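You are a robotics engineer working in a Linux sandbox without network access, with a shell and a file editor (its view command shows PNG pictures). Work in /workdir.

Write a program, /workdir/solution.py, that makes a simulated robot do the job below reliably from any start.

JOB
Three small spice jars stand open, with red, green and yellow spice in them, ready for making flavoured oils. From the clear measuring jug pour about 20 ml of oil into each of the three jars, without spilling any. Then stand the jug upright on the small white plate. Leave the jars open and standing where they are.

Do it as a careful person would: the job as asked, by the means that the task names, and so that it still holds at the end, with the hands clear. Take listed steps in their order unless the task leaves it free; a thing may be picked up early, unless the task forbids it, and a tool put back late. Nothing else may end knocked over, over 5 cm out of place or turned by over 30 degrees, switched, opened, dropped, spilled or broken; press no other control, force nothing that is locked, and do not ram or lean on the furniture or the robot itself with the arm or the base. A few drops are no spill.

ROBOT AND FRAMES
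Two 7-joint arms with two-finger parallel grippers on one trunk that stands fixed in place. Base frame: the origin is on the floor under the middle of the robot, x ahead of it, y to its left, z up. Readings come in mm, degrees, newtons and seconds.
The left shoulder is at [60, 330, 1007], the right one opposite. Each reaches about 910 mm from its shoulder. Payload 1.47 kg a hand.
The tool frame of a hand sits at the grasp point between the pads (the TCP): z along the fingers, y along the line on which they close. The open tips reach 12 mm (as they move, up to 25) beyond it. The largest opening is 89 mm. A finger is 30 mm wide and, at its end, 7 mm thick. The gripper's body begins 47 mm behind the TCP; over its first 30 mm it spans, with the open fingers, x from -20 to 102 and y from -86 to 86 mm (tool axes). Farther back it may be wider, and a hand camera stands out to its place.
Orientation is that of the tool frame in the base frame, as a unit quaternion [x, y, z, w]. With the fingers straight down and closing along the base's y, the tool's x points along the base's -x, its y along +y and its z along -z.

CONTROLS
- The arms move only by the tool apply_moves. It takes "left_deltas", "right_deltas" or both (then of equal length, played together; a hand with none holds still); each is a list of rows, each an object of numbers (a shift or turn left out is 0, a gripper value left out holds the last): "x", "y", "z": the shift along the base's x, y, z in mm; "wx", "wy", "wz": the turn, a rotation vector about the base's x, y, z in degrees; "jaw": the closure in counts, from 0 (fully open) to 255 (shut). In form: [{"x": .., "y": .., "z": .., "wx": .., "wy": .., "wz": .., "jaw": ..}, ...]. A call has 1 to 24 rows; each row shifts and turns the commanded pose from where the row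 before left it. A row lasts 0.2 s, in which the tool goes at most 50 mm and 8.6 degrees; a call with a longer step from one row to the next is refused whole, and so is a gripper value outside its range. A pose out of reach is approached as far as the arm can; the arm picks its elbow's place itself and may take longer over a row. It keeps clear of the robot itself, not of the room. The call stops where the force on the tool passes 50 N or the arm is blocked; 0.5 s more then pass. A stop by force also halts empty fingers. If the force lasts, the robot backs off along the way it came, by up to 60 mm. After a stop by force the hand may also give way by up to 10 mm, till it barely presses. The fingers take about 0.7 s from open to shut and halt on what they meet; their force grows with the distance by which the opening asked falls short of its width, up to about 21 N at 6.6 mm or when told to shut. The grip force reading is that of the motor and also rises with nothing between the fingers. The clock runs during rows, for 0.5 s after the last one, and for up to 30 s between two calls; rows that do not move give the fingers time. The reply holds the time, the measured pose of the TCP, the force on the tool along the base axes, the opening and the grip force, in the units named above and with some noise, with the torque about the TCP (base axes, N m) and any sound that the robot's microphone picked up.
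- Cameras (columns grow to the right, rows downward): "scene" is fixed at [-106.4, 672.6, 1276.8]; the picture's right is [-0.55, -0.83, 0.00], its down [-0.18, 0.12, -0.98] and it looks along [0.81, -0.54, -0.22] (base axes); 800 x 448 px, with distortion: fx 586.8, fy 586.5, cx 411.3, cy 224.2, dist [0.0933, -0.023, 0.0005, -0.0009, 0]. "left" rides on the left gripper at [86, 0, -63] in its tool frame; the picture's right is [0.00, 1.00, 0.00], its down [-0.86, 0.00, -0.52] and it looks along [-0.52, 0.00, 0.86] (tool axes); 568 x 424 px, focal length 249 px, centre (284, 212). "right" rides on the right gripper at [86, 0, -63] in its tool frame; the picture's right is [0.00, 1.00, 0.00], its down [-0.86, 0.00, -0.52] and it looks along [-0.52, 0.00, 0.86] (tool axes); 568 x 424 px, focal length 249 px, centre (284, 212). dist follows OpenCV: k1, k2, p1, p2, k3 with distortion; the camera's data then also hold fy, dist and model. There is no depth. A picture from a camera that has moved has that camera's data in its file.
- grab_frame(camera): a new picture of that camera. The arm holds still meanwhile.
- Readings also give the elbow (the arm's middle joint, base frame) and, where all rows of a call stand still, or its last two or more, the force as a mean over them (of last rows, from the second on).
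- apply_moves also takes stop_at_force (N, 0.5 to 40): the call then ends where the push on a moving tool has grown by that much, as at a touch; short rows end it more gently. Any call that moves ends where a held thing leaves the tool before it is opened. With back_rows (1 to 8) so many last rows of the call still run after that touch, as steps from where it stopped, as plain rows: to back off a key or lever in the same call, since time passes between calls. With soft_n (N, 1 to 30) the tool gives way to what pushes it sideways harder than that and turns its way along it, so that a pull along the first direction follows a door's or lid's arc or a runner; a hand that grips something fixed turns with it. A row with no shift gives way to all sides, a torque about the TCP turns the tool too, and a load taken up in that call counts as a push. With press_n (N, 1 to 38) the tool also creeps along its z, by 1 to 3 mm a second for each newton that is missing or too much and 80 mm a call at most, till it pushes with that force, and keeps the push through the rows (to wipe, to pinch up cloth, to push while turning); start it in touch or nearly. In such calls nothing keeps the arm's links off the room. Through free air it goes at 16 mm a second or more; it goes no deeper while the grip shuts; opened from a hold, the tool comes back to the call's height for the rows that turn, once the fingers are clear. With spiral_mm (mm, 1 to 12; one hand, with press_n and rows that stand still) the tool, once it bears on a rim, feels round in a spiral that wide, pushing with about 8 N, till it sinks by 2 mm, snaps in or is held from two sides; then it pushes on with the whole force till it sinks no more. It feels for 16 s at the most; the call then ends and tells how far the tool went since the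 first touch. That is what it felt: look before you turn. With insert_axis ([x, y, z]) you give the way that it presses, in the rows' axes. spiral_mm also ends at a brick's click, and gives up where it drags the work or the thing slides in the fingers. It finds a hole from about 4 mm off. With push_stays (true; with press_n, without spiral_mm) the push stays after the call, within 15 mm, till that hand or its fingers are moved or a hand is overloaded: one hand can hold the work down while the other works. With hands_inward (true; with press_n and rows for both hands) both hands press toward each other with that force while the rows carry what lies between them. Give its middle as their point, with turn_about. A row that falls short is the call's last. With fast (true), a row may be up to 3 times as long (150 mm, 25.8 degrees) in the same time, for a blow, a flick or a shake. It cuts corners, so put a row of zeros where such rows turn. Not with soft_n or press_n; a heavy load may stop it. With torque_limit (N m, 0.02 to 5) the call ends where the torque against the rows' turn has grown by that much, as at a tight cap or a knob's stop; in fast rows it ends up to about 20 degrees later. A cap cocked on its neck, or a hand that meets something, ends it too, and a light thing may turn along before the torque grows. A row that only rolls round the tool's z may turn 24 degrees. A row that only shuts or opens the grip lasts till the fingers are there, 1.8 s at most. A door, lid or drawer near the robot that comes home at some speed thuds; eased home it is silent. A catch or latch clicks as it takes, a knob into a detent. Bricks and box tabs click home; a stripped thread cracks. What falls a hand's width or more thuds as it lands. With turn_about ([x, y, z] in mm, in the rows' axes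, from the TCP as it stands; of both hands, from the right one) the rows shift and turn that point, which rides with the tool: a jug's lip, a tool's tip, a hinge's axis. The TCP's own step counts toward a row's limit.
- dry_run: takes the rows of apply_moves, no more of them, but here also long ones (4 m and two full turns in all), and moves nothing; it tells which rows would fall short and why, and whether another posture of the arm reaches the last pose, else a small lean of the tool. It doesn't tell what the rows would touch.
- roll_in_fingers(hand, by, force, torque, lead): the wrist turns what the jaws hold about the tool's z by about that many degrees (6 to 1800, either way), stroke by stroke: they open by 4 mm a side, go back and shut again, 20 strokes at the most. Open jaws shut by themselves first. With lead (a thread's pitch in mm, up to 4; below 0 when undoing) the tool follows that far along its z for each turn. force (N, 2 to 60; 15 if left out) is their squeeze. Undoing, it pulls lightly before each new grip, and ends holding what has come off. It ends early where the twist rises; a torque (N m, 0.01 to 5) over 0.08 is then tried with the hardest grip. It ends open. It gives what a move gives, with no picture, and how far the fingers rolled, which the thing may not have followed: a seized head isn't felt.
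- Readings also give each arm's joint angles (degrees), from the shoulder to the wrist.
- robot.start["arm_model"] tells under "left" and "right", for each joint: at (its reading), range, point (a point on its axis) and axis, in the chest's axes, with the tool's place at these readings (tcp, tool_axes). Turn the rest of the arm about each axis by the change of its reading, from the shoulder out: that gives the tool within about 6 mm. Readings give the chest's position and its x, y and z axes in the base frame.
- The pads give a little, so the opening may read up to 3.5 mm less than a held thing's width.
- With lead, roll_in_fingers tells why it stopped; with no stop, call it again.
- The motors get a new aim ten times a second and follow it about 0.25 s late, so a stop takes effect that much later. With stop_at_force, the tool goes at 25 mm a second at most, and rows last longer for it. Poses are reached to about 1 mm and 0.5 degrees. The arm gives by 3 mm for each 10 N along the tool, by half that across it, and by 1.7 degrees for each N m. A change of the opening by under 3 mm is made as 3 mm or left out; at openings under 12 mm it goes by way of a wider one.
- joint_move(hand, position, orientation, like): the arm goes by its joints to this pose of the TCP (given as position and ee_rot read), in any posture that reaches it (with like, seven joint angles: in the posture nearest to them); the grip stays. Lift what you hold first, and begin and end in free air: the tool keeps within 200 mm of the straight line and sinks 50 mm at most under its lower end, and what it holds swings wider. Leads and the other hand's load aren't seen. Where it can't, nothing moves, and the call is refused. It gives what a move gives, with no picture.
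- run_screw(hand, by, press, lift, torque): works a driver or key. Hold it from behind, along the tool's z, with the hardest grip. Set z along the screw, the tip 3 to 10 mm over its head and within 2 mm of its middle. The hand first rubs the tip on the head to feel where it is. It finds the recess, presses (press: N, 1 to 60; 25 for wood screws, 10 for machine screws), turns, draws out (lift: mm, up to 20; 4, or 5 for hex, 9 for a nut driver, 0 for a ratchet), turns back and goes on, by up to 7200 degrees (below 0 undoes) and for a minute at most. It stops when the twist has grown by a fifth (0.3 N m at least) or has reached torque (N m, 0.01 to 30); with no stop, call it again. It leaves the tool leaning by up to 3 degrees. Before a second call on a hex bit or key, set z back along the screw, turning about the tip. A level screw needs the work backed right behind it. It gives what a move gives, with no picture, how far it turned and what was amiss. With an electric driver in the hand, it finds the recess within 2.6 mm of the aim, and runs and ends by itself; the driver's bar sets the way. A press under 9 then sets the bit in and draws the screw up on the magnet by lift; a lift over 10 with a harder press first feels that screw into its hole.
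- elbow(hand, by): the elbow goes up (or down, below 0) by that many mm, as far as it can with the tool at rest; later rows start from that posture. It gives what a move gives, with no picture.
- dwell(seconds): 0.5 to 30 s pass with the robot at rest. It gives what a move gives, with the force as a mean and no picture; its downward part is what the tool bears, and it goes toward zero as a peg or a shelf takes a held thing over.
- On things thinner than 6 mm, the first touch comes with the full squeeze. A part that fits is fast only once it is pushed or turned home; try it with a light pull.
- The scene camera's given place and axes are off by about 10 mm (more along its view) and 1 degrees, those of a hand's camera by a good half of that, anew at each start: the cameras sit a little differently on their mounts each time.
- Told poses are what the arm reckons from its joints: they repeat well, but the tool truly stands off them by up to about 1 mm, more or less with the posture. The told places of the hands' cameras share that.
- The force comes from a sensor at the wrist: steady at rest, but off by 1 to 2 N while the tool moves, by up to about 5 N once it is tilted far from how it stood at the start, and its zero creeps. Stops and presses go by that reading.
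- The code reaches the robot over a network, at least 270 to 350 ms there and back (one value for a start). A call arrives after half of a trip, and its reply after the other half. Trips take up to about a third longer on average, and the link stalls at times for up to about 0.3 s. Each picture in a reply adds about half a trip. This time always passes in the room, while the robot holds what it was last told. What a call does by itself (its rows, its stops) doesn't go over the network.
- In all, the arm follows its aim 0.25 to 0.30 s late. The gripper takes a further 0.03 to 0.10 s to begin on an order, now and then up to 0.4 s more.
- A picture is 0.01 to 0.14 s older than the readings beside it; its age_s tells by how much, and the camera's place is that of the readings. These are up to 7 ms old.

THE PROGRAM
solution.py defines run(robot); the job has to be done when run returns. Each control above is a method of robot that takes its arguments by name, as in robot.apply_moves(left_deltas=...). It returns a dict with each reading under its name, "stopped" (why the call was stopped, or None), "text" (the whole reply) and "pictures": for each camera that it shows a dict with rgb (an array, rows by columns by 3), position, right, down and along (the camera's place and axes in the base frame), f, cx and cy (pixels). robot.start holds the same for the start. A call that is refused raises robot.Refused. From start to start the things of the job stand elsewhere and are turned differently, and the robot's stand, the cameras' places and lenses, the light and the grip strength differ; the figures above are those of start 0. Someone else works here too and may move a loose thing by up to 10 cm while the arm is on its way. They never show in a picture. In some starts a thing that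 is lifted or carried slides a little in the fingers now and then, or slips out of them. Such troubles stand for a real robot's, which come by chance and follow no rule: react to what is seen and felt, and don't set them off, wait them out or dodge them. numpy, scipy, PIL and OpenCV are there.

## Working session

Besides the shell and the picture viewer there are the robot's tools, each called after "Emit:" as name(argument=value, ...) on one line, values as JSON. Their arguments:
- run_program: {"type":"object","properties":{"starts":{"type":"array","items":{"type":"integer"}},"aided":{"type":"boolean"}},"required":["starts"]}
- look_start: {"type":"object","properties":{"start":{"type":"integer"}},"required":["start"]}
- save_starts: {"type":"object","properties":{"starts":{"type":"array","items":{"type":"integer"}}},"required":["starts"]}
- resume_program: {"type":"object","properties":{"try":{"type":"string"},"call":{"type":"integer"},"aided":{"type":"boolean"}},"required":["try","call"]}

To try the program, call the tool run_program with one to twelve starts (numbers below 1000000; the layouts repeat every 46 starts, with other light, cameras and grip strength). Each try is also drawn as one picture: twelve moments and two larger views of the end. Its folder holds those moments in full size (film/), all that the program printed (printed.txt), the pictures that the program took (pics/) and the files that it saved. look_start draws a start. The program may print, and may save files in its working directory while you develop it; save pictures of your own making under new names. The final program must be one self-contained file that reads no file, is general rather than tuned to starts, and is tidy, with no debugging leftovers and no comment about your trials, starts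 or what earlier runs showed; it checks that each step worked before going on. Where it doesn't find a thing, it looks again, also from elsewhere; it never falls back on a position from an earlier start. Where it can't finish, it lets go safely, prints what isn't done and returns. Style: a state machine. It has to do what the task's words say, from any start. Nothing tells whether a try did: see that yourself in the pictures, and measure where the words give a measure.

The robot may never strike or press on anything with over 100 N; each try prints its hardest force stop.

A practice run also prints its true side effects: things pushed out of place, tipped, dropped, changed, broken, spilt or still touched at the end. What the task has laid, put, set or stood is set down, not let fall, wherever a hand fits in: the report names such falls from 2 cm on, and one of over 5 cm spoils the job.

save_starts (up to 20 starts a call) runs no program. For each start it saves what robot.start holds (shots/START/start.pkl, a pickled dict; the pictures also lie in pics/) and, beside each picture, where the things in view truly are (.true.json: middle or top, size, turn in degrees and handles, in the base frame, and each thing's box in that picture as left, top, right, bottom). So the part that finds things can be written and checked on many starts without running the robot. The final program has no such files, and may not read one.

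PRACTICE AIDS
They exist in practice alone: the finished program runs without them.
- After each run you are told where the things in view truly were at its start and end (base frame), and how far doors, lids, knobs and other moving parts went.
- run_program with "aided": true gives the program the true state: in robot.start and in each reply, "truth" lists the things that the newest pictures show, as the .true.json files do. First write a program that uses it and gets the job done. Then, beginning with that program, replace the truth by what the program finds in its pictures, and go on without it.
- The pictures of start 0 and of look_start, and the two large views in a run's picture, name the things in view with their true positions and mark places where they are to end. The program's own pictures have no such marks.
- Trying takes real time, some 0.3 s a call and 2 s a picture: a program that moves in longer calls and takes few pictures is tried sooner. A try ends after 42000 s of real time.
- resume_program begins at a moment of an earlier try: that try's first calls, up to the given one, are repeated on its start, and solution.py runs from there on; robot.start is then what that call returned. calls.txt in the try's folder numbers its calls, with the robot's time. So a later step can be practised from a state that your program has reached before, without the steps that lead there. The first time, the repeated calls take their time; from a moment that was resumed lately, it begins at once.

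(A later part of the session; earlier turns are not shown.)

```bash
cd /workdir && cat src/p2_arm.py src/p3_views.py
```

```text
# ------------------------------------------------------------------- kinematics and free ways

Way = namedtuple("Way", "goal poses posture length")


class Arm:
    """The kinematics of one arm, worked out for many postures (rows of radians) at once."""

    JOINT_EASE = np.array([1, 1, 0.4, 1, 1, 1, 1])
    WRIST_SEEDS = np.radians([[0, 30], [0, -35], [80, 65], [-80, 65], [70, -55], [-70, -55]])

    def __init__(self, start, hand):
        model, chest = start["arm_model"][hand], np.array(start["chest position"])
        self.home = np.radians(model["at"])
        self.low, self.high = np.radians(np.array(model["range"]) + [5, -5]).T
        self.points, self.axes = np.array(model["point"]) + chest, unit(model["axis"])
        tool_axes = Rotation.from_matrix(np.array(model["tool_axes"]).T).as_matrix()
        self.tool = pose(np.array(model["tcp"]) + chest, tool_axes)
        self.cross = np.cross(np.eye(3), self.axes[:, None])
        self.shoulder = self.points[0]
        self.low[3] = np.radians(36)  # the elbow stays bent

    def forward(self, q):
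        """The tool's poses, and a point on each joint's axis with that axis."""
        angle = (np.atleast_2d(q) - self.home)[..., None, None]
        turns = (np.eye(3) + np.sin(angle) * self.cross
                 + (1 - np.cos(angle)) * (self.cross @ self.cross))
        frame = np.tile(np.eye(4), (len(turns), 1, 1))
        points, axes = np.empty((2, len(turns), 7, 3))
        rot, origin = frame[:, :3, :3], frame[:, :3, 3]
        for i in range(7):
            points[:, i], axes[:, i] = rot @ self.points[i] + origin, rot @ self.axes[i]
            rot = rot @ turns[:, i]
            origin = points[:, i] - rot @ self.points[i]
        frame[:, :3, :3], frame[:, :3, 3] = rot, origin
        return frame @ self.tool, points, axes

    def solve(self, goals, seeds, rounds=40, ease=np.ones(7), wrap=False):
        """Postures near the seeds that put the tool at the goals, and which of them do."""
        q, done = np.array(seeds, float), np.zeros(len(seeds), bool)
        for _ in range(rounds):
            busy = np.flatnonzero(~done)
            if not len(busy):
                break
            tool, points, axes = self.forward(q[busy])
            lack = goals[busy, :3, :3] @ tool[:, :3, :3].transpose(0, 2, 1)
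            sine = (lack - lack.transpose(0, 2, 1))[:, [2, 0, 1], [1, 2, 0]] / 2
            size = norm(sine, axis=1) + 1e-12
            spin = np.arctan2(size, (np.trace(lack, axis1=1, axis2=2) - 1) / 2) / size
            error = np.c_[(goals[busy, :3, 3] - tool[:, :3, 3]) / 300, sine * spin[:, None]]
            done[busy] = np.abs(error).max(1) < 2e-3
            lever = np.cross(axes, tool[:, None, :3, 3] - points) / 300
            jacobian = np.concatenate([lever, axes], 2) * ease[:, None]
            square = jacobian.transpose(0, 2, 1) @ jacobian + 2e-3 * np.eye(6)
            change = (jacobian @ np.linalg.solve(square, error[..., None]))[..., 0] * ease
            q[busy] += change / np.maximum(1, np.abs(change).max(1, keepdims=True) / 0.4)
            if wrap:
                q[:, 6] = np.where(np.abs(q[:, 6]) > np.pi, -q[:, 6], q[:, 6])
            q = np.clip(q, self.low, self.high)
        return q, done

    def postures(self, goals):
        """Elbow-up postures for the goals: the goal's index for each, and the posture."""
        goals = np.asarray(goals)
        index = np.repeat(np.arange(len(goals)), len(self.WRIST_SEEDS))
        goals = goals[index]
        wrist = goals[:, :3, 3] - 247 * goals[:, :3, 2] - self.shoulder
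        seeds = np.tile(np.radians([0, 0, 0, 105, 0, 0, 0]), (len(index), 1))
        seeds[:, 0] = np.arctan2(wrist[:, 1], np.maximum(wrist[:, 0], 80)) * self.axes[0, 2]
        seeds[:, 4:6] = np.resize(self.WRIST_SEEDS, (len(index), 2))
        tool, _, axes = self.forward(seeds)
        have, want = tool[:, :3, 0], goals[:, :3, 0]
        seeds[:, 6] = np.arctan2((np.cross(have, want) * axes[:, 6]).sum(1), (have * want).sum(1))
        near = norm(wrist, axis=1) < 730
        q, done = self.solve(goals[near], seeds[near], 30, self.JOINT_EASE, wrap=True)
        index, q = index[near][done], q[done]
        distinct = np.unique(np.c_[index, np.round(q / 0.6)], axis=0, return_index=True)[1]
        return index[distinct], q[distinct]

    def strain(self, q):
        """How awkward postures are: the elbow swung aside, the wrist wound up, joints near ends."""
        room = np.minimum(q - self.low, self.high - q)
        return q ** 2 @ [0.05, 0, 1, 0, 0.2, 0, 0.05] + (np.clip(1 - room / 0.3, 0, 1) ** 2).sum(-1) * 3

    def balls(self, q, on_tool):
        """Centres and radii of balls round the links (the first 9) and round what the tool bears."""
        tool, points, _ = self.forward(q)
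        shoulder, upper, elbow, wrist = points[:, [0, 2, 3, 4]].transpose(1, 0, 2)
        links = [shoulder - [0, 0, 130], shoulder, (shoulder + upper) / 2, elbow]
        links += [elbow + (wrist - elbow) * part for part in (0.25, 0.45, 0.63, 0.8, 1)]
        borne = on_tool[:, :3] @ tool[:, :3, :3].transpose(0, 2, 1) + tool[:, None, :3, 3]
        radii = np.r_[80, 105, 85, 105, 90, 75, 72, 75, 82, on_tool[:, 3]]
        return np.concatenate([np.stack(links, 1), borne], 1), radii

    def ball_list(self, q, on_tool):
        centres, radii = self.balls(q, on_tool)
        return np.c_[centres.reshape(-1, 3), np.tile(radii, len(centres))]


class Space:
    """What one arm, with the balls on its tool, has to keep clear of."""

    MAST = np.array([[-55, 0, z, 50] for z in range(820, 1600, 70)], float)

    def __init__(self, arm, on_tool, distance, other_arm=np.empty((0, 4))):
        self.arm, self.on_tool, self.distance = arm, on_tool, distance
        self.fixed = np.r_[self.MAST, other_arm]

    def clearance(self, q):
        centres, radii = self.arm.balls(q, self.on_tool)
        gap = self.distance(centres)
        squares = ((centres ** 2).sum(2)[..., None] + (self.fixed[:, :3] ** 2).sum(1)
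                   - 2 * centres @ self.fixed[:, :3].T)
        gap = np.minimum(gap, (np.sqrt(np.abs(squares)) - self.fixed[:, 3]).min(2))
        own = norm(centres[:, 9:, None] - centres[:, None, :5], axis=3) - radii[:5]
        gap[:, 9:] = np.minimum(gap[:, 9:], own.min(2))
        return (gap - radii)[:, 2:].min(1)

    def travel(self, q, goals, margin):
        """Go straight from each posture to its goal, as rows do: last postures, least gaps.

        A way is given up where its gap falls under the margin or the arm cannot follow.
        """
        q = np.array(q)
        starts = self.arm.forward(q)[0]
        moves = goals[:, :3, 3] - starts[:, :3, 3]
        spins = goals[:, :3, :3] @ starts[:, :3, :3].transpose(0, 2, 1)
        spins = Rotation.from_matrix(spins).as_rotvec(degrees=True)
        steps = np.floor(np.maximum(norm(moves, axis=1) / 35, norm(spins, axis=1) / 8)) + 1
        least = np.full(len(q), np.inf)
        for step in range(1, int(steps.max(initial=0)) + 1):
            busy = np.flatnonzero((step <= steps) & (least >= margin))
            if not len(busy):
                break
            part = step / steps[busy, None]
            aims = starts[busy]
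            aims[:, :3, 3] += part * moves[busy]
            spin = Rotation.from_rotvec(part * spins[busy], degrees=True).as_matrix()
            aims[:, :3, :3] = spin @ aims[:, :3, :3]
            after, done = self.arm.solve(aims, q[busy], 10)
            done &= np.abs(after - q[busy]).max(1) < 0.6
            gap = np.where(done, self.clearance(after), -np.inf)
            q[busy], least[busy] = after, np.minimum(least[busy], gap)
        return q, least

    def rate(self, q, strokes, margin=12.0):
        """Follow each stroke (a list of poses) from its posture: the postures passed, the cost.

        The cost grows with strain and with nearness to things, and is infinite where it fails.
        """
        q, least, trail = np.array(q), self.clearance(q), []
        for goals in strokes.transpose(1, 0, 2, 3):
            busy = np.flatnonzero(least >= margin)
            if len(busy):
                q[busy], gap = self.travel(q[busy], goals[busy], margin)
                least[busy] = np.minimum(least[busy], gap)
            trail.append(q.copy())
        trails = np.stack(trail, 1)
        cost = self.arm.strain(trails).max(1) + np.clip(40 - least, 0, 40) / 20
        return trails, np.where(least >= margin, cost, np.inf)

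    def ways(self, q, goals, rng, level=False, detours=1, margin=20.0, tries=200):
        """Ways from posture q to the goals, over random poses in between.

        With level, the poses in between differ from the start by a turn about the vertical only.
        """
        nodes = [Way(None, [], q, 0.0)]
        leave = min(margin, self.clearance(q)[0] - 3)

        def extend(parents, targets, labels):
            before = np.array([parent.posture for parent in parents])
            need = np.array([margin if parent.poses else leave for parent in parents])
            after, least = self.travel(before, np.array(targets), need)
            good = (least >= need) & (self.clearance(after) >= margin)
            return [Way(labels[k], parents[k].poses + [targets[k]], after[k],
                        parents[k].length + norm(after[k] - before[k]) + 0.5)
                    for k in np.flatnonzero(good)]

        for _ in range(detours):
            easy_first = np.argsort(self.arm.strain(np.array([node.posture for node in nodes])))
            ranks = (len(nodes) * rng.random(tries // 3) ** 3).astype(int)
            parents = [nodes[k] for k in easy_first[ranks]]
            targets = self.arm.forward([parent.posture for parent in parents])[0]
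            for target in targets:
                move, spin = step_between(target, goals[rng.integers(len(goals))])
                wild, part = rng.uniform(0.1, 1), max(0, rng.uniform(-0.3, 1))
                spin = spin * part + rng.normal(size=3) * wild * [30, 30, 80]
                place = target[:3, 3] + move * part + rng.normal(size=3) * wild * [110, 130, 50]
                target[:] = turn(*(spin * [0, 0, 1] if level else spin)) @ target
                target[:3, 3] = place + [0, 0, 50 * wild]
            nodes += extend(parents, targets, [None] * len(parents))
        pairs = [(nodes[0], k) for k in range(len(goals))]
        pairs += [(nodes[1 + k // len(goals)], k % len(goals))
                  for k in rng.permutation((len(nodes) - 1) * len(goals))[:tries]]
        parents, labels = zip(*pairs)
        return extend(parents, [goals[k] for k in labels], labels)



# ---------------------------------------------------------------------------------- pictures

def blur(image, sigma):
    return cv2.GaussianBlur(np.asarray(image, np.float32), (0, 0), sigma)


def sample(image, pixels):
    """The image's values at pixels (..., 2), and zero outside it."""
    where = np.asarray(pixels, np.float32)
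    values = cv2.remap(np.asarray(image, np.float32), where.reshape(-1, where.shape[-2], 2), None,
                       cv2.INTER_LINEAR)
    return values.reshape(where.shape[:-1] + image.shape[2:])


def grain(gray, fine, coarse):
    """The pattern of a picture, whatever its local brightness and contrast."""
    detail = blur(gray, fine) - blur(gray, coarse)
    return detail / np.sqrt(blur(detail ** 2, coarse) + 2.0)


class Grid:
    """Square cells over the counter; rows run along x and columns along y."""

    def __init__(self, low, high, size):
        self.low, self.size = np.array(low, float), size
        axes = [np.arange(a, b, size) for a, b in zip(low, high)]
        self.places = np.stack(np.meshgrid(*axes, indexing="ij"), -1).astype(np.float32)

    def at(self, z):
        return np.dstack([self.places, np.full(self.places.shape[:2], z, np.float32)])

    def pixels(self, places):
        return ((np.asarray(places)[..., :2] - self.low) / self.size)[..., ::-1]


class Sight:
    """A picture of some size into which points can be projected."""

    def cover(self, parts):
        """The pixels that convex parts, given by their corners, cover."""
        mask = np.zeros(self.size, np.uint8)
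        for part in parts:
            cv2.fillConvexPoly(mask, cv2.convexHull(self.project(part).round().astype(np.int32)), 1)
        return mask > 0


class View(Sight):
    """A picture of a hand's camera. The mounts, shared by all views, correct its told pose."""

    def __init__(self, picture, hand, opening, mounts):
        axes = np.c_[picture["right"], picture["down"], picture["along"]]
        self.told = pose(picture["position"], Rotation.from_matrix(axes).as_matrix())
        self.hand, self.opening, self.mounts = hand, opening, mounts
        self.rgb = np.asarray(picture["rgb"], np.uint8)
        self.size = self.rgb.shape[:2]
        self.gray = cv2.cvtColor(self.rgb, cv2.COLOR_RGB2GRAY).astype(np.float32)
        self.tint = np.log(blur(self.rgb, 0.8) + 5) @ TINT
        self.focal, self.centre = picture["f"], np.array([picture["cx"], picture["cy"]]) - 0.5

    @property
    def frame(self):
        return self.told @ self.mounts[self.hand]

    def project(self, points):
        frame = self.frame
        local = (points - frame[:3, 3]) @ frame[:3, :3]
        pixels = self.centre + self.focal * local[..., :2] / np.maximum(local[..., 2:], 1)
        return np.clip(pixels, -9999, 9999)

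    def on_level(self, pixels, z):
        frame = self.frame
        rays = np.c_[(pixels - self.centre) / self.focal, np.ones(len(pixels))] @ frame[:3, :3].T
        return frame[:3, 3] + rays * (z - frame[2, 3]) / rays[:, 2:]

    def clear(self, hidden_by=()):
        """1 where neither the hand's own fingers nor the given parts are in the way."""
        tool, inner = self.told @ inv(CAMERA), self.opening / 2 - 2
        finger = np.r_[box((-18, 18), (inner, inner + 16), (-14, 31 - inner / 3))]
        link = np.r_[box((-20, 20), (inner, inner + 20), [-8]),
                     box((-20, 20), (8, inner / 2 + 66), [-50])]
        parts = [placed(tool, part * [1, side, 1]) for part in (finger, link) for side in (1, -1)]
        parts.append(placed(tool, box((-22, 24), (-40, 40), [-44])))
        return np.float32(~self.cover(parts + list(hidden_by)))


def landmarks(view, level):
    """Distinct specks of the counter: their pixels, and how they look from above."""
    grid = Grid(*WORK_AREA, 1.5)
    pixels = view.project(grid.at(level))
    seen = cv2.erode(np.uint8(sample(view.clear(), pixels) > 0.99), np.ones((9, 9)))
    keys, looks = cv2.SIFT_create(1200).detectAndCompute(np.uint8(sample(view.gray, pixels)), seen)
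    places = grid.low + grid.size * np.array([key.pt[::-1] for key in keys]).reshape(-1, 2)
    return places, view.project(np.c_[places, np.full(len(places), level)]), looks


def calibrate(views, level):
    """Set the cameras' mounts so that all views agree on the counter, and give its height.

    Gives None where the views have too little in common.
    """
    marks, pairs, mounts = [landmarks(view, level) for view in views], [], views[0].mounts
    for i, j in zip(*np.triu_indices(len(views), 1)):
        (places_a, pixels_a, looks_a), (places_b, pixels_b, looks_b) = marks[i], marks[j]
        if min(len(places_a), len(places_b)) < 10:
            continue
        found = np.array([(best.queryIdx, best.trainIdx)
                          for best, second in cv2.BFMatcher().knnMatch(looks_a, looks_b, k=2)
                          if best.distance < 0.72 * second.distance
                          and norm(places_a[best.queryIdx] - places_b[best.trainIdx]) < 70])
        if len(found) >= 10:
            a, b = found[::1 + len(found) // 80].T
            pairs.append((views[i], pixels_a[a], views[j], pixels_b[b]))
    if len(pairs) < len(views):
        return None

    def misfit(x):
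        for hand, offset in zip(HANDS, x[:12].reshape(2, 6)):
            mounts[hand] = shift(*offset[:3]) @ turn(*offset[3:] / 8)
        gaps = [(a.on_level(pixels_a, x[12]) - b.on_level(pixels_b, x[12]))[:, :2].ravel()
                for a, pixels_a, b, pixels_b in pairs]
        return np.concatenate(gaps + [x[:12] / 10])

    rough = least_squares(misfit, np.r_[np.zeros(12), level], loss="soft_l1", ftol=1e-4).x
    fine = least_squares(misfit, rough, loss="cauchy", ftol=1e-5).x
    return fine[12] if np.median(np.abs(misfit(fine))) < 1.5 else None
```

```bash
cd /workdir && cat src/p4_find.py src/p5_counter.py
```

```text
# ------------------------------------------------------------------------ finding the things

def outline(view, parts, spacing):
    """Pixels along the joint silhouette of convex parts: places, outward normals and lengths."""
    hulls = [cv2.convexHull(np.float32(view.project(part)))[:, 0].astype(float) for part in parts]
    sides = [np.roll(hull, -1, 0) - hull + 1e-9 for hull in hulls]
    normals = [unit(side[:, ::-1] * [1, -1]) for side in sides]
    pieces = []
    for k, (hull, side) in enumerate(zip(hulls, sides)):
        lengths = np.minimum(norm(side, axis=1), 400)
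        counts = np.ceil(lengths / spacing).astype(int)
        index = np.repeat(np.arange(len(hull)), counts)
        part = (np.arange(len(index)) - (counts.cumsum() - counts)[index] + 0.5) / counts[index]
        pixels, weights = hull[index] + side[index] * part[:, None], (lengths / counts)[index]
        for other in set(range(len(hulls))) - {k}:
            outside = (pixels @ normals[other].T - (hulls[other] * normals[other]).sum(1)).max(1)
            weights = weights * np.clip(outside + 0.5, 0, 1)
        pieces.append((pixels, normals[k][index], weights))
    return [np.concatenate(column) for column in zip(*pieces)]


class Silhouettes:
    """Pictures in which a thing is brighter than what lies round it."""

    def __init__(self, views, images, masks, width):
        self.width = width
        self.layers = [(view, np.dstack([blur(image, 0.8 * width), blur(mask, width) ** 4]))
                       for view, image, mask in zip(views, images, masks)]

    def contrast(self, parts):
        """The mean step in brightness across the outline of the parts."""
        total, length = 0.0, 1e-6
        for view, layer in self.layers:
            pixels, normals, weights = outline(view, parts, 1.5 * self.width)
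            inner, outer = sample(layer, pixels + normals * [[[-self.width]], [[self.width]]])
            total += (inner[:, 0] - outer[:, 0]) @ (weights * inner[:, 1] * outer[:, 1])
            length += weights.sum()
        return total / length


def climb(score, guess, steps):
    """The values near the guess at which the score is highest, and that score."""
    simplex = np.r_[np.zeros((1, len(guess))), np.eye(len(guess))]
    result = minimize(lambda x: -score(guess + x * steps), simplex[0], method="Nelder-Mead",
                      options=dict(initial_simplex=simplex, xatol=0.05, fatol=np.inf))
    return guess + result.x * steps, -result.fun


def moved(parts, frame):
    return [placed(frame, part) for part in parts]


def showing(views, points):
    return [view for view in views if sample(view.clear(), view.project(points)).mean() > 0.05]


def peaks(score, grid, spacing, count):
    """The places of the highest local maxima."""
    tops = (score == ndimage.maximum_filter(score, int(spacing / grid.size))) & (score > 0)
    return grid.places[tops][np.argsort(-score[tops])[:count]].astype(float)


def seen_from_above(views, images, grid, z):
    """The mean of the images over a level plane; one view alone counts for less."""
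    total, count = 0.0, 0.3
    for view, image in zip(views, images):
        pixels, clear = view.project(grid.at(z)), view.clear()
        total, count = total + sample(image * clear, pixels), count + sample(clear, pixels)
    return total / count


def hue_and_saturation(view):
    """Colours with the camera's cast taken out."""
    rgb = blur(view.rgb, 0.7) + 6
    cast = np.median((rgb / rgb.mean(2, keepdims=True))[view.clear() > 0], axis=0)
    hsv = cv2.cvtColor(rgb / cast, cv2.COLOR_RGB2HSV)
    return hsv[..., 0], hsv[..., 1]


def whiteness(view):
    """How white each pixel is, against the counter."""
    bright = view.gray / np.percentile(view.gray[view.clear() > 0], 30)
    white = np.clip(bright - 1.3, 0, 1) * np.clip(3 - 10 * hue_and_saturation(view)[1], 0, 1)
    return np.float32(white)


def spiciness(view, colour):
    spice, (hue, saturation) = SPICES[colour], hue_and_saturation(view)
    off = np.abs((hue - spice.hue + 180) % 360 - 180) / spice.hue_spread
    return np.clip(2 - off, 0, 1) * np.clip(2.2 * saturation / spice.saturation - 0.7, 0, 1)


def disc_response(image, radius):
    """The mean over a disc round each pixel, less the mean over a ring round that disc."""
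    reach = int(1.3 * radius + 3)
    distance = np.hypot(*np.mgrid[-reach:reach + 1, -reach:reach + 1])
    disc, rim = distance < radius, (distance > radius + 1) & (distance <= reach)
    return cv2.filter2D(np.float32(image), -1, disc / disc.sum() - rim / rim.sum())


def fit_round_thing(views, image_of, shapes, place, level):
    """The place, near the one given, at which the shapes' outlines are clearest, and how clear."""
    def contrast(xy):
        return np.mean([edges.contrast([shape + [*xy, level]]) for shape in shapes])

    views = showing(views, shapes[0] + [*place, level])
    images, masks = [image_of(view) for view in views], [view.clear() for view in views]
    for width in (4.0, 2.0):
        edges = Silhouettes(views, images, masks, width)
        place, clearness = climb(contrast, place, width)
    return place, clearness


def fit_jar(views, level, colour, place):
    shapes = [np.r_[ring(20.5, bottom, 20), ring(20, SPICES[colour].height, 20)]
              for bottom in (1.5, LABEL_HEIGHT)]
    return fit_round_thing(views, lambda view: spiciness(view, colour), shapes, place, level)


def find_jar(views, level, colour):
    """The place of the jar with spice of that colour, or None."""
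    images, grid = [spiciness(view, colour) for view in views], Grid(*WORK_AREA, 4.0)
    top, low = (disc_response(seen_from_above(views, images, grid, level + height), 18 / grid.size)
                for height in (SPICES[colour].height - 5, 12))
    tall = top - 0.3 * ndimage.maximum_filter(low, 25)  # the lids have the same colours
    for place in peaks(tall - 0.22, grid, 40, 3):
        place, contrast = fit_jar(views, level, colour, place)
        if contrast > 0.13:
            return place
    return None


def find_plate(views, level):
    """The place of the white plate, or None."""
    images, grid = [whiteness(view) for view in views], Grid(*WORK_AREA, 4.0)
    top = seen_from_above(views, images, grid, level + PLATE_HEIGHT)
    for place in peaks(disc_response(top, PLATE_RADIUS / grid.size) - 0.2, grid, 80, 3):
        place, contrast = fit_round_thing(views, whiteness, PLATE, place, level)
        if contrast > 0.3:
            return place
    return None


def pool_contrasts(view, jug):
    """How clearly the view shows a pool of oil in the standing jug, and one a little beside it."""
    def contrast(offset):
        return max(edges.contrast([pool + offset]) for pool in moved(POOLS, jug))

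    oil = np.clip((view.tint - np.median(view.tint)) / 0.04, 0, 1)
    edges = Silhouettes([view], [oil], [view.clear()], 2.5)
    return contrast(0), max(map(contrast, ring(12, 0, 8)))


def shows_jug(view, jug):
    there, beside = pool_contrasts(view, jug)
    return there > max(0.055, 0.65 * beside)


class Overhead(Sight):
    """A view redrawn on the plane of the counter, where the stone looks alike in all views."""

    GRID = Grid(*WORK_AREA, 2.0)

    def __init__(self, view, level):
        self.level, self.eye, self.size = level, view.frame[:3, 3], self.GRID.places.shape[:2]
        pixels = view.project(self.GRID.at(level))
        gray = sample(view.gray, pixels)
        self.seen = cv2.erode(np.uint8(sample(view.clear(), pixels) > 0.99), np.ones((5, 5))) > 0
        self.seen &= norm(self.GRID.places - self.eye[:2], axis=2) < 2.2 * (self.eye[2] - level)
        self.grain = grain(gray, 1, 3) * self.seen
        self.tint = blur(sample(view.tint, pixels), 1)
        self.likeness = np.zeros_like(gray)

    def project(self, points):
        scale = (self.eye[2] - self.level) / np.maximum(self.eye[2] - points[..., 2:], 10)
        return self.GRID.pixels(self.eye + (points - self.eye) * scale)

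    def compare(self, other):
        """Note in both views where they show the same pattern."""
        both, mine, theirs = (cv2.blur(a.grain * b.grain, (11, 11))
                              for a, b in ((self, other), (self, self), (other, other)))
        likeness = both / np.sqrt(np.maximum(mine, 0.5) * np.maximum(theirs, 0.5))
        for overhead in (self, other):
            overhead.likeness = np.maximum(overhead.likeness, likeness)

    def bare(self):
        """Where the line of sight reaches the counter."""
        disc = cv2.getStructuringElement(cv2.MORPH_ELLIPSE, (11, 11))
        return cv2.morphologyEx(np.uint8(self.likeness > 0.7), cv2.MORPH_OPEN, disc) > 0


class Counter:
    """The top of the counter, as all views so far show it."""

    def __init__(self, views, level):
        self.level, self.overheads = level, []
        self.add(views)
        stone = np.any([o.bare() & (blur(o.tint, 3) < 0.008) for o in self.overheads], 0)
        labels = ndimage.label(ndimage.binary_opening(stone, iterations=4))[0]
        self.free = labels == 1 + np.bincount(labels.ravel())[1:].argmax()
        xs, ys = Overhead.GRID.places[:, 0, 0], Overhead.GRID.places[0, :, 1]
        self.front, self.back = xs[self.free.sum(1) > 150][0], xs[self.free.sum(1) > 15][-1]
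        self.right, self.left = ys[self.free.sum(0) > 90][[0, -1]]

    def add(self, views):
        """Take these views into the map, and give them as they look from above."""
        for view in views:
            new = Overhead(view, self.level)
            for old in self.overheads:
                new.compare(old)
            self.overheads.append(new)
        added = self.overheads[-len(views):]
        for overhead in added:
            bare = overhead.bare()
            overhead.tint -= np.median(overhead.tint[bare if bare.any() else overhead.seen])
        return added

    def forget(self, parts):
        """Leave out what the views so far show of a thing that may not stay where it is."""
        for overhead in self.overheads:
            overhead.seen &= ~overhead.cover(parts)

    def on_top(self, places, margin=0.0):
        """Which places lie between the counter's edges, the wall and the sink."""
        x, y = np.moveaxis(places, -1, 0)
        return np.min([x - self.front, self.back - x, y - self.right, self.left - y], 0) > margin

    def standing(self, x, y, yaw):
        return shift(x, y, self.level) @ turn(z=yaw)

    def heights(self, grid, known):
        """How high things may stand in each cell, but for the known ones (place, radius).

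        Space is free where a line of sight passes through it to the bare counter.
        """
        bare = [np.float32(overhead.bare()) for overhead in self.overheads]
        standing = self.on_top(grid.places, 35)
        for place, radius in known:
            standing &= norm(grid.places - place, axis=2) > radius
        heights, allowed = np.zeros(standing.shape), standing.copy()
        for height in range(10, TALLEST_THING, 10):
            points = grid.at(self.level + height)
            solid = allowed & (np.max([sample(mask, overhead.project(points))
                                       for overhead, mask in zip(self.overheads, bare)], 0) < 0.5)
            standing = ndimage.binary_opening(standing & solid, np.ones((2, 2)))
            heights[ndimage.binary_dilation(standing, iterations=3, mask=solid)] = height + 10
        x, y = grid.places.transpose(2, 0, 1)
        heights[(y > self.left + 120) & (x > self.back - 300)] = TAP_HEIGHT
        return heights

    def spot_jug(self, overheads, jars):
        """The place at which these views show a round pool of oil in something clear, or None."""
        grid = Grid(*WORK_AREA, 3.0)
        on_top = self.on_top(Overhead.GRID.places)

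        def at_height(height, image_of):
            total, count = 0.0, 0.3
            for overhead in overheads:
                shown = on_top & overhead.seen & ~overhead.cover(jars)
                pixels = overhead.project(grid.at(self.level + height))
                total = total + sample(image_of(overhead) * shown, pixels)
                count = count + sample(shown, pixels)
            return total / count

        oil = at_height(14, lambda o: np.interp(blur(o.tint, 1.5), OIL_TINTS, [0, 1, 1, -1]))
        clear = 1 - blur(at_height(110, lambda o: 1 - o.likeness), 8)
        score = disc_response(oil, 49 / grid.size) * np.minimum(clear / 0.6, 1)
        return next(iter(peaks(score * self.on_top(grid.places, 25) - 0.3, grid, 80, 1)), None)

    def haze(self, overheads, jars, jug_parts, width):
        """How much greener these views are than the stone is with nothing in the way."""
        shown = [o.seen & ~o.cover(jars + jug_parts) for o in self.overheads]
        stack = np.dstack([np.where(where, o.tint, np.float32(np.inf))
                           for o, where in zip(self.overheads, shown)])
        stack.sort()
        count = np.sum(shown, 0)[..., None]
        stone = np.where(count > 0, np.take_along_axis(stack, (count - 1) // 2, 2), 0)[..., 0]
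        return Silhouettes(overheads, [np.clip((o.tint - stone) / 0.03, -0.3, 1) for o in overheads],
                           [o.seen & ~o.cover(jars) for o in overheads], width)

    def fit_jug(self, overheads, jars, place):
        """The pose of the jug that stands near a place, or None if it or its handle is unclear."""
        edges = self.haze(overheads, jars, [JUG_BODY * [1.12, 1.12, 1] + [*place, self.level]], 2.5)
        place = climb(lambda xy: edges.contrast([JUG_BODY + [*xy, self.level]]), place, 2.5)[0]
        yaws = np.arange(0, 360, 3.0)
        scores = np.array([edges.contrast(moved(JUG, self.standing(*place, yaw))) for yaw in yaws])
        values = np.r_[place, yaws[scores.argmax()]]
        scores = np.roll(scores - np.median(scores), -scores.argmax())
        around = moved([part * [1.04, 1.1, 1] for part in JUG], self.standing(*values))
        edges = self.haze(overheads, jars, around, 1.5)
        values, contrast = climb(lambda x: edges.contrast(moved(JUG, self.standing(*x))), values, 1.5)
        sure = contrast > 0.13 and scores[7:-6].max() < 0.85 * scores[0]
        return self.standing(*values) if sure else None
```

```bash
cd /workdir && cat src/p6_plan.py src/p7_watch.py
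```

```text
# ---------------------------------------------------------------------------------- planning

def jar_parts(jars, level):
    jar = np.r_[ring(JAR_RADIUS + 3, 0, 12), ring(JAR_RADIUS + 3, JAR_HEIGHT, 12)]
    return [jar + [*place, level] for place in jars.values()]


class Room:
    """Where everything stands, and how far points are from it."""

    def __init__(self, counter, jars, plate, jug_place):
        self.counter, self.level = counter, counter.level
        self.jars, self.plate = jars, plate
        self.jug = counter.standing(*jug_place, 0)  # None while a hand holds it
        self.grid = Grid(*WORK_AREA, 10.0)
        known = [(place, 45) for place in jars.values()] + [(plate, 115), (jug_place, 85)]
        self.heights = counter.heights(self.grid, known)
        empty = np.arange(1, 500, 10) > self.heights[..., None]
        self.field = ndimage.distance_transform_edt(empty, sampling=10) + 10  # the map errs wide
        self.wall = max(counter.back, plate[0] + PLATE_RADIUS)

    def mouth(self, colour):
        return np.r_[self.jars[colour], self.level + JAR_HEIGHT]

    def standing(self, jug):
        """The pose in which the jug stands, on the counter or on the plate, under the pose given."""
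        floor = PLATE_FLOOR * (norm(jug[:2, 3] - self.plate) < 40)
        return shift(z=floor) @ self.counter.standing(*jug[:2, 3], yaw_of(jug))

    def jar_parts(self):
        return jar_parts(self.jars, self.level)

    def to_things(self, points, but=None):
        """The distance to the wall, the clutter and the jars, but for the jar of one colour."""
        cells = (points - [*self.grid.low, self.level]) / 10
        gap = ndimage.map_coordinates(self.field, np.moveaxis(cells, -1, 0), order=1, mode="nearest")
        for colour in self.jars.keys() - {but}:
            off = points - self.mouth(colour)
            beside = np.hypot(off[..., 0], off[..., 1]) - JAR_RADIUS
            gap = np.minimum(gap, np.hypot(np.maximum(beside, 0), np.maximum(off[..., 2], 0)))
        return np.minimum(gap, self.wall - points[..., 0])

    def distance(self, floor, but=None):
        """The distance function, with all up to that height over the counter taken as solid."""
        def to_anything(points):
            over = np.maximum(points[..., 2] - self.level - floor, self.counter.front - points[..., 0])
            return np.minimum(over, self.to_things(points, but))

        return to_anything

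    def aloft(self):
        """The distance function for long ways: they pass over loose things wherever these are."""
        return self.distance(JAR_HEIGHT + 5 if self.jug is None else LIP[2])

    def free_places(self):
        """Places on the bare counter with room for the jug."""
        places = self.grid.places[::6, ::6].reshape(-1, 2).astype(float)
        gap = self.to_things(np.c_[places, np.full(len(places), self.level)])
        gap = np.minimum(gap, norm(places - self.plate, axis=1) - PLATE_RADIUS + 30)
        return places[self.counter.on_top(places, 90) & (gap > 115)]


def unknown_room(points):
    """The distance to wherever things may stand, as long as nothing has been seen."""
    x, y, z = np.moveaxis(points, -1, 0) - np.reshape([0, 0, USUAL_COUNTER_HEIGHT], (3, 1, 1))
    low, tall = np.maximum(z - 180, 250 - x), np.maximum(z - TALLEST_THING, 650 - x)
    return np.min([low, tall, np.max([z - TAP_HEIGHT, 560 - x, 420 - y], 0), 870 - x], 0)


def with_jug(held):
    """The balls round a hand that holds the jug at that pose in its tool frame."""
    return np.r_[HAND_BALLS, np.c_[placed(held, JUG_BALLS[:, :3]), JUG_BALLS[:, 3]]]


def grasp_stroke(jug, tool_in_jug):
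    """The tool's poses from over the standing jug to its handle, and up with it."""
    tool = jug @ tool_in_jug
    before = tool @ shift(z=-60)
    return np.array([shift(z=100) @ before, before, tool, shift(z=150) @ tool])


def pour_stroke(mouth, heading, held, shoulder):
    """The tool's poses from where the jug waits, high up and out of the picture, to full tilt."""
    poses = [pouring(mouth, heading, tilt) @ inv(held) for tilt in POUR_TILTS]
    return np.array([shift(*60 * unit((shoulder - mouth)[:2]), 115) @ poses[0], *poses])


def watch_stroke(mouth, bearing, slope, distance, roll):
    """The tool's poses from over a place to that place, from which it sees the jar's mouth."""
    eye = mouth + placed(turn(z=bearing) @ turn(y=-slope), [distance, 0, 0])
    tool = looking(eye, mouth - [0, 0, JAR_HEIGHT - 10], [0, 0, 1])
    tool = tool @ CAMERA @ turn(z=roll) @ inv(CAMERA)
    return np.array([shift(z=60) @ tool, tool])


def askance(bearing, heading):
    """By how many degrees a view from that bearing is off the front of the spout."""
    return np.abs((bearing - heading) % 360 - 180)


def feasible(space, strokes):
    """Which strokes the arm could follow at all: their indices, its postures, and the costs."""
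    index, q = space.arm.postures(strokes[:, 0])
    if not len(index):
        return index, np.empty((0, strokes.shape[1], 7)), np.empty(0)
    trails, costs = space.rate(q, strokes[index])
    good = np.isfinite(costs)
    return index[good], trails[good], costs[good]


def least_costs(space, strokes):
    index, _, costs = feasible(space, strokes)
    least = np.full(len(strokes), np.inf)
    np.minimum.at(least, index, costs)
    return least


class Planner:
    """Tells which hand can do what, with which grip."""

    HEADINGS = np.arange(0.0, 360, 15)
    WATCHES = np.array([(bearing, *view, roll) for bearing in HEADINGS for roll in range(-70, 71, 35)
                        for view in ((40, 205), (54, 205), (35, 280), (50, 280), (68, 250), (38, 350))])

    def __init__(self, arms, room):
        self.arms, self.room = arms, room
        self.memory, self.leniency = {}, 4.0
        self.dead_ends = []  # hand, grip and colour, for each time that there was no way
        self.poor_views = []  # colour and heading, for each pour that could not be seen

    def space(self, hand, on_tool=HAND_BALLS, but=None):
        return Space(self.arms[hand], on_tool, self.room.distance(PLATE_HEIGHT, but))

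    def watch_strokes(self, colour):
        return np.array([watch_stroke(self.room.mouth(colour), *watch) for watch in self.WATCHES])

    def pour_strokes(self, hand, held, colour):
        mouth, shoulder = self.room.mouth(colour), self.arms[hand].shoulder
        return np.array([pour_stroke(mouth, heading, held, shoulder) for heading in self.HEADINGS])

    def view_costs(self, heading):
        """How poorly each way of watching shows a pour with that heading."""
        bearings, slopes, distances, rolls = self.WATCHES.T
        aside = askance(bearings, heading)
        costs = (aside / 45) ** 2 + abs(slopes - 50) / 25 + (distances - 205) / 50 + abs(rolls) / 70
        return np.where(aside <= 135, costs, np.inf)

    def remembered(self, key, work_out):
        """A result that holds for as long as the jars stay where they are."""
        key = *key, str(self.room.jars)
        if key not in self.memory:
            self.memory[key] = work_out()
        return self.memory[key]

    def rate_pours(self, hand, grip, colour):
        """For each heading, the cost of pouring into a jar while the other hand watches."""
        load, watcher, least = with_jug(grip.held), OTHER[hand], np.full(len(self.HEADINGS), np.inf)
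        watch, watch_trails, watch_costs = self.remembered(
            (watcher, colour), lambda: feasible(self.space(watcher), self.watch_strokes(colour)))
        if not len(watch):
            return least
        theirs, radii = self.arms[watcher].balls(watch_trails[:, -1], HAND_BALLS)
        strokes = self.pour_strokes(hand, grip.held, colour)
        for k, trail, cost in zip(*feasible(self.space(hand, load, colour), strokes)):
            mine = self.arms[hand].ball_list(trail, load)
            costs = cost + watch_costs + self.view_costs(self.HEADINGS[k])[watch]
            for w in np.argsort(costs)[:min(150, (costs < least[k]).sum())]:
                if gap_between(mine, np.c_[theirs[w], radii]) > 30:
                    least[k] = costs[w]
                    break
        return least

    def pour_costs(self, hand, grip, colour):
        """The costs of the pours with one grip; infinite if another grip does much better."""
        unseen = sum(3 * (askance(self.HEADINGS + 180, heading) < 25)
                     for jar, heading in self.poor_views if jar == colour)
        options = {key: self.remembered(key, lambda: self.rate_pours(*key)) + unseen
                   + 3 * self.dead_ends.count(key) for key in product(HANDS, HANDLE_GRIPS, [colour])}
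        costs = options[hand, grip, colour]
        beaten = any(other.min() + self.leniency < costs.min() for other in options.values())
        return np.where(beaten, np.inf, costs)

    def stands(self, places):
        """Poses of the jug at these places in which it touches nothing."""
        jugs = np.array([self.room.standing(shift(*place) @ turn(z=yaw))
                         for place in places for yaw in self.HEADINGS[::1 + (len(places) > 1)]])
        centres = np.array([placed(jug, JUG_BALLS[:, :3]) for jug in jugs]).reshape(-1, len(JUG_BALLS), 3)
        return jugs[(self.room.to_things(centres) - JUG_BALLS[:, 3]).min(1) > 12]

    def grasp_costs(self, hand, grip, jugs):
        return least_costs(self.space(hand), np.array([grasp_stroke(jug, grip.tool) for jug in jugs]))

    def worth(self, hand, grip, colours):
        """How much of what is left to do gets done with that grip, and how easily."""
        if grip in RIM_GRIPS:
            return -10.0
        costs = [self.pour_costs(hand, grip, colour).min() for colour in colours]
        on_plate = self.stands([self.room.plate])
        if np.isfinite(costs).all() and len(on_plate):
            costs.append(self.grasp_costs(hand, grip, on_plate).min())
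        return sum(100 / (8 + cost) for cost in costs)

    def grasps(self, colours):
        """The hands and grips that can take the standing jug, the best first."""
        options = [(cost - self.worth(hand, grip, colours), hand, grip)
                   for hand in HANDS for grip in GRIPS
                   if np.isfinite(cost := self.grasp_costs(hand, grip, [self.room.jug])[0])]
        return [option[1:] for option in sorted(options, key=lambda option: option[0])]

    def regrasp_costs(self, jugs, colours):
        """For each pose of the standing jug, how poorly the job could go on from there."""
        costs = [self.grasp_costs(hand, grip, jugs) - worth for hand in HANDS for grip in GRIPS
                 if len(jugs) and (worth := self.worth(hand, grip, colours)) > 0]
        return np.min(costs, axis=0, initial=np.inf)


# ------------------------------------------------------------------------- watching the spout

def aligned(old, new, where):
    """The old view's picture, laid over the new one where the arm has given a little."""
    before, now = grain(old.gray, 1.5, 4), grain(new.gray, 1.5, 4)
    slopes = np.dstack(np.gradient((before + now) / 2)[::-1])
    move = np.linalg.lstsq(slopes[where], (before - now)[where], rcond=None)[0]
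    return cv2.warpAffine(old.rgb, np.c_[np.eye(2), move], new.size[::-1], borderMode=cv2.BORDER_REPLICATE)


class Spout:
    """The tilted jug, in a view from where an earlier one shows the bare background."""

    HAND = [box((-22, 22), (-26, 26), (-20, 28)), box((-40, 40), (-70, 70), (-160, -28)),
            box((40, 112), (-26, 26), (-115, -52))]

    def __init__(self, view, background, tool, held):
        self.view, self.tool = view, tool
        clear = view.clear(moved(self.HAND, tool)) > 0
        jug = view.cover(moved(JUG, tool @ held))
        now, before = blur(view.rgb, 0.8) + 5, blur(aligned(background, view, clear & ~jug), 0.8) + 5
        before *= np.median((now / before)[clear & ~jug], axis=0)
        veiled = 0.6 * before + np.median((now - 0.6 * before)[clear & jug], axis=0).clip(10)
        change, expected = np.log(now / before), np.log(veiled / before)
        power = self.likeness(expected, expected)
        haze = np.clip(self.likeness(change, expected) / (power + 1e-4), -1, 1.3)
        rim = np.minimum(np.abs(change.mean(2) - blur(change.mean(2), 2.5)) / 0.03, 1)
        sure = power / (power + 4e-4)  # before a plain grey only the rim shows, as a thin line
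        self.clear, self.glass = clear, sure * haze + (1 - sure) * rim
        self.green = (change - 0.7 * expected) @ TINT

    @staticmethod
    def likeness(a, b):
        """The local product of two changes, in which shadows count for little."""
        return blur((a * b).mean(2), 1.3) - 0.93 * blur(a.mean(2), 1.3) * blur(b.mean(2), 1.3)

    def fit(self, held):
        """The jug's pose in the tool's frame, given how it was held, and how clear its outline is."""
        def slid(x):
            return held @ BAR @ shift(*x[:3]) @ turn(x=x[3]) @ turn(z=x[4]) @ inv(BAR)

        def contrast(x):
            return edges.contrast(moved(JUG[:2], self.tool @ slid(x)))

        def score(x):
            doubt = 0.003 * np.log1p((x / [0.7, 4, 5, 4, 3]) ** 2) + (x / [30, 160, 160, 110, 60]) ** 2
            return contrast(x) - doubt.sum()

        guesses = np.array([[0, aside, down, -aside / 2, -aside / 2]
                            for aside in range(-12, 13, 2) for down in range(-18, 7, 6)])
        for width in (6.0, 3.5, 2.0):
            edges = Silhouettes([self.view], [self.glass], [self.clear], width)
            steps = width * np.array([0.2, 0.7, 0.7, 0.5, 0.4])
            guesses = [climb(score, max(guesses, key=score), steps)[0]]
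        return slid(guesses[0]), contrast(guesses[0])

    def front(self, held):
        """How far up the wall the pool is seen to have crept, and how clear its edge is.

        The thinnest part of the edge does not show.
        """
        jug, fronts = self.tool @ held, np.arange(45.0, 130)
        up, out = jug[2, :3], ring(1, 0, 180)[70:111, :2]
        levels, rise = up[2] * fronts - up[0] * inner_radius(fronts), out @ up[:2]
        z = (levels[:, None] - inner_radius(0) * rise) / (up[2] + WALL_SLOPE * rise)
        shores = np.dstack([out * inner_radius(z)[..., None], z])
        oil = blur(np.clip(self.green / 0.07, 0, 1), 1.2)
        wet = np.array([sample(oil, self.view.project(placed(jug, shores + [0, aside, 0]))).mean(1)
                        for aside in np.arange(-6, 7, 1.5)])
        steps = wet[:, :-4] - wet[:, 4:]
        weights = np.maximum(steps - 0.8 * steps.max(), 1e-9).sum(0)
        return np.average(fronts[2:-2], weights=weights), steps.max()

    def groove(self, held):
        """How green the spout is along its middle, and along lines to either side."""
        lines = np.linspace(WEIR, LIP, 30)[3:-4, None] + np.arange(-13, 14)[:, None] * [0, 1, 0]
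        return np.median(sample(self.green, self.view.project(placed(self.tool @ held, lines))), 0)


def ridge(profile):
    """How far a narrow or a wide band stands out near the middle of a profile."""
    profile = ndimage.uniform_filter1d(profile, 3)
    return max(np.max(profile[k:-k] - np.maximum(profile[:-2 * k], profile[2 * k:])) for k in (6, 11))
```

```bash
cd /workdir && cat src/p8_body.py
```

```text
# --------------------------------------------------------------------------------- the robot

class Trouble(Exception):
    """A step did not work."""


class PoorView(Trouble):
    """The watching camera does not show enough to pour by."""


def required(found, what):
    if found is None:
        raise Trouble(f"{what} was not found")
    return found


class Body:
    """The robot with its last readings, what its hands bear and their ways out of tight places."""

    BRISK, GENTLE, SLOW, FEELING = (40, 8), (22, 5), (12, 3), (1.2, 1)  # mm and degrees a row

    def __init__(self, robot):
        self.robot, self.readings = robot, robot.start
        self.arms = {hand: Arm(robot.start, hand) for hand in HANDS}
        self.mounts = {hand: np.eye(4) for hand in HANDS}
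        self.held = dict.fromkeys(HANDS)  # the jug's pose in the frame of the tool that holds it
        self.way_out = {hand: [] for hand in HANDS}
        self.rng = np.random.default_rng(0)

    def tool(self, hand):
        axes = Rotation.from_quat(self.readings[hand + "_ee_rot"]).as_matrix()
        return pose(self.readings[hand + "_position"], axes)

    def posture(self, hand):
        return np.radians(self.readings[hand + "_joint angles"])

    def opening(self, hand):
        return self.readings[hand + "_grip_width"]

    def load(self, hand):
        return HAND_BALLS if self.held[hand] is None else with_jug(self.held[hand])

    def balls(self, hand):
        return self.arms[hand].ball_list(self.posture(hand), self.load(hand))

    def view(self, hand, reply):
        return View(reply["pictures"][hand], hand, self.opening(hand), self.mounts)

    def look(self, hand):
        return self.view(hand, self.robot.grab_frame(camera=hand))

    def wait(self, seconds):
        self.readings = self.robot.dwell(seconds=seconds)

    def weight(self, hand):
        self.wait(1.0)
        return -self.readings[hand + "_mean force"][2]

    def play(self, hand, rows, **options):
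        """Run the rows, and give why they were stopped, or None."""
        for first in range(0, len(rows), 24):
            options[hand + "_deltas"] = rows[first:first + 24]
            self.readings = self.robot.apply_moves(**options)
            if self.readings["stopped"]:
                break
        return self.readings["stopped"]

    @staticmethod
    def rows(poses, pace):
        """The rows that lead straight from each pose to the next."""
        result = []
        for a, b in zip(poses, poses[1:]):
            move, spin = step_between(a, b)
            count = int(max(norm(move) / pace[0], norm(spin) / pace[1])) + 1
            step = (np.r_[move, spin] / count).tolist()
            result += [dict(zip(("x", "y", "z", "wx", "wy", "wz"), step)) for _ in range(count)]
        return result

    def set_jaw(self, hand, jaw):
        self.play(hand, [{"jaw": jaw}])

    def move(self, hand, goals, pace=None, origin=None):
        """Go through the goals, from the origin if the hand was last sent there."""
        pace = pace or (self.BRISK if self.held[hand] is None else self.GENTLE)
        origin = self.tool(hand) if origin is None else origin
        stopped = self.play(hand, self.rows([origin, *goals], pace))
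        move, spin = step_between(self.tool(hand), goals[-1])
        if stopped or norm(move) > 8 or norm(spin) > 3:
            raise Trouble(f"the {hand} hand did not get where it was sent ({stopped or 'fell short'})")

    def enter(self, hand, goal):
        """Go in among the things, and remember the way out."""
        self.way_out[hand].insert(0, self.tool(hand))
        self.move(hand, [goal], self.SLOW)

    def leave(self, hand):
        goals, self.way_out[hand] = self.way_out[hand], []
        if goals:
            self.move(hand, goals, self.SLOW)

    def slip_out(self, hand):
        """Leave the jug. If it comes along on a finger, put it back and leave lower down."""
        goals = np.array(self.way_out[hand])
        self.move(hand, goals[:1], self.SLOW)
        empty = self.weight(hand)
        self.leave(hand)
        if self.weight(hand) - empty > 1.3:
            self.move(hand, [*goals[::-1], *shift(z=-10) @ goals], self.SLOW)

    def lower(self, hand, depth):
        """Sink by up to that depth, and tell whether something was touched on the way."""
        rows = self.rows([np.eye(4), shift(z=-depth)], self.FEELING)
        return bool(self.play(hand, rows, stop_at_force=3.5))

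    def reach(self, hand, strokes, far, near=None, dislike=0.0, avoid=np.empty((0, 4))):
        """Go to the first pose of the best stroke that the arm can follow, and give its index.

        far is the distance function for the way there, and near the space for the stroke. Gives
        None, without moving, where there is no way.
        """
        arm, others = self.arms[hand], self.balls(OTHER[hand])
        far = Space(arm, self.load(hand), far, others)
        near = near or far
        near = Space(arm, near.on_tool, near.distance, np.r_[others, avoid])
        dislike = dislike + np.zeros(len(strokes))
        costs, allowed = dislike.copy(), np.isfinite(dislike)
        if allowed.any():
            costs[allowed] += least_costs(near, strokes[allowed])
        ranking, options = np.argsort(costs)[:np.isfinite(costs).sum()], []
        for detours in (1, 2, 4, 8) if len(ranking) else ():
            picks = ranking[:8 * detours]
            ways = far.ways(self.posture(hand), strokes[picks, 0], self.rng,
                            self.held[hand] is not None, detours)
            if ways:
                index = picks[[way.goal for way in ways]]
                rated = near.rate([way.posture for way in ways], strokes[index])[1] + dislike[index]
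                options += [(cost + 0.3 * way.length, k, way)
                            for cost, k, way in zip(rated, index, ways) if np.isfinite(cost)]
                if rated.min() < costs.min() + detours:
                    break
        if not options:
            return None
        _, chosen, way = min(options, key=lambda option: option[0])
        self.move(hand, way.poses)
        return chosen


class Pourer:
    """One hand that tilts the jug over a jar, and the other that watches it."""

    LAST_TILT, RUN_UP = 86.0, 2.4
    CLINGING_OIL = 1.5  # ml that stay behind in the spout
    MOST_SLIDE = 32.0

    def __init__(self, body, hand, mouth, heading, background, check):
        self.body, self.hand, self.mouth, self.heading = body, hand, mouth, heading
        self.background, self.check, self.first_held = background, check, body.held[hand]
        self.asked, self.sent = 0.0, body.tool(hand)
        self.front, self.sees_front, self.has_run, self.dry_grooves = 0.0, False, False, []

    @property
    def tilt(self):
        return tilt_of(self.body.tool(self.hand) @ self.body.held[self.hand])

    def tool_at(self, tilt):
        return pouring(self.mouth, self.heading, tilt) @ inv(self.body.held[self.hand])

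    def tilt_through(self, tilts, degrees_a_row):
        if tilts[-1] > self.LAST_TILT:
            raise Trouble("the jug cannot be tilted any further")
        self.body.way_out[self.hand] = [self.tool_at(passed) for passed in POUR_TILTS[::-1]
                                        if passed <= self.asked]
        goals = [self.tool_at(tilt) for tilt in tilts]
        self.body.move(self.hand, goals, (Body.SLOW[0], degrees_a_row), self.sent)
        self.asked, self.sent = tilts[-1], goals[-1]

    def rock_to(self, tilt):
        """Take a run-up to that tilt: in short steps the joints stick, and so does the oil."""
        self.tilt_through([min(self.asked, tilt - self.RUN_UP), tilt], 0.85)
        self.body.wait(1.0)
        self.observe()

    def observe(self):
        """See where the oil is, and bring the lip back over the jar if the jug has slid."""
        view, held = self.body.look(OTHER[self.hand]), self.body.held[self.hand]
        self.check(view)
        spout = Spout(view, self.background, self.body.tool(self.hand), held)
        fitted, contrast = spout.fit(held)
        if contrast < 0.09:
            raise PoorView("the jug's outline does not show")
        if slide_between(fitted, self.first_held) > self.MOST_SLIDE:
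            self.body.held[self.hand] = fitted
            raise Trouble("the jug has slid too far in the fingers")
        if norm(placed(fitted, LIP) - placed(held, LIP)) > 2:
            self.body.held[self.hand] = held = fitted
            self.tilt_through([self.asked], 3)
        (self.front, edge), groove = spout.front(held), spout.groove(held)
        self.sees_front = edge > 0.1
        if not self.has_run:
            dry = np.median(self.dry_grooves[-4:] or [groove], axis=0)
            if self.front > 85 or not self.sees_front:
                self.has_run = ridge(groove - dry) > (0.018 if self.front > 95 else 0.028)
            self.dry_grooves.append(groove)

    def aim(self):
        """Bring the lip down over the jar."""
        for tilts in (POUR_TILTS[:3], POUR_TILTS[3:5]):
            self.check(self.body.look(OTHER[self.hand]))
            self.tilt_through(tilts, 3)
        self.observe()

    def find_volume(self):
        """Tilt until the oil just runs, and give the ml that were in the jug."""
        tilts, fronts, before = [], [], self.tilt
        while not self.has_run:
            before = self.tilt
            if self.sees_front:
                tilts, fronts = tilts + [before], fronts + [self.front]
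            if len(fronts) > 8 and 98 < np.median(fronts[-3:]) < np.median(fronts[-8:-5]) + 1:
                return oil_volume(tilts[-7])  # the pool has stopped growing, so it runs off unseen
            step = np.interp(self.front, [65, 88, 100, 106], [3, 1.3, 0.6, 0.35])
            self.rock_to(self.asked + (step if self.sees_front else min(step, 2)))
        return oil_volume((before + self.tilt) / 2) - self.CLINGING_OIL

    def drain_to(self, volume):
        """Tilt on until that much is left in the jug, let it run out, and give what is left."""
        goal, tilts = brim_tilt(volume), []
        if goal - self.tilt > 5:
            self.tilt_through([self.asked + brim_tilt(volume + DOSE) - 1.5 - self.tilt], 1.5)
            self.observe()
        self.tilt_through([self.asked + goal - 0.5 - self.tilt], 0.2)
        self.observe()
        for _ in range(4):
            self.rock_to(self.asked + (goal - self.tilt) * (0.5 if tilts else 1))
            tilts.append(self.tilt)
        return oil_volume(np.mean(tilts[1:]))
```

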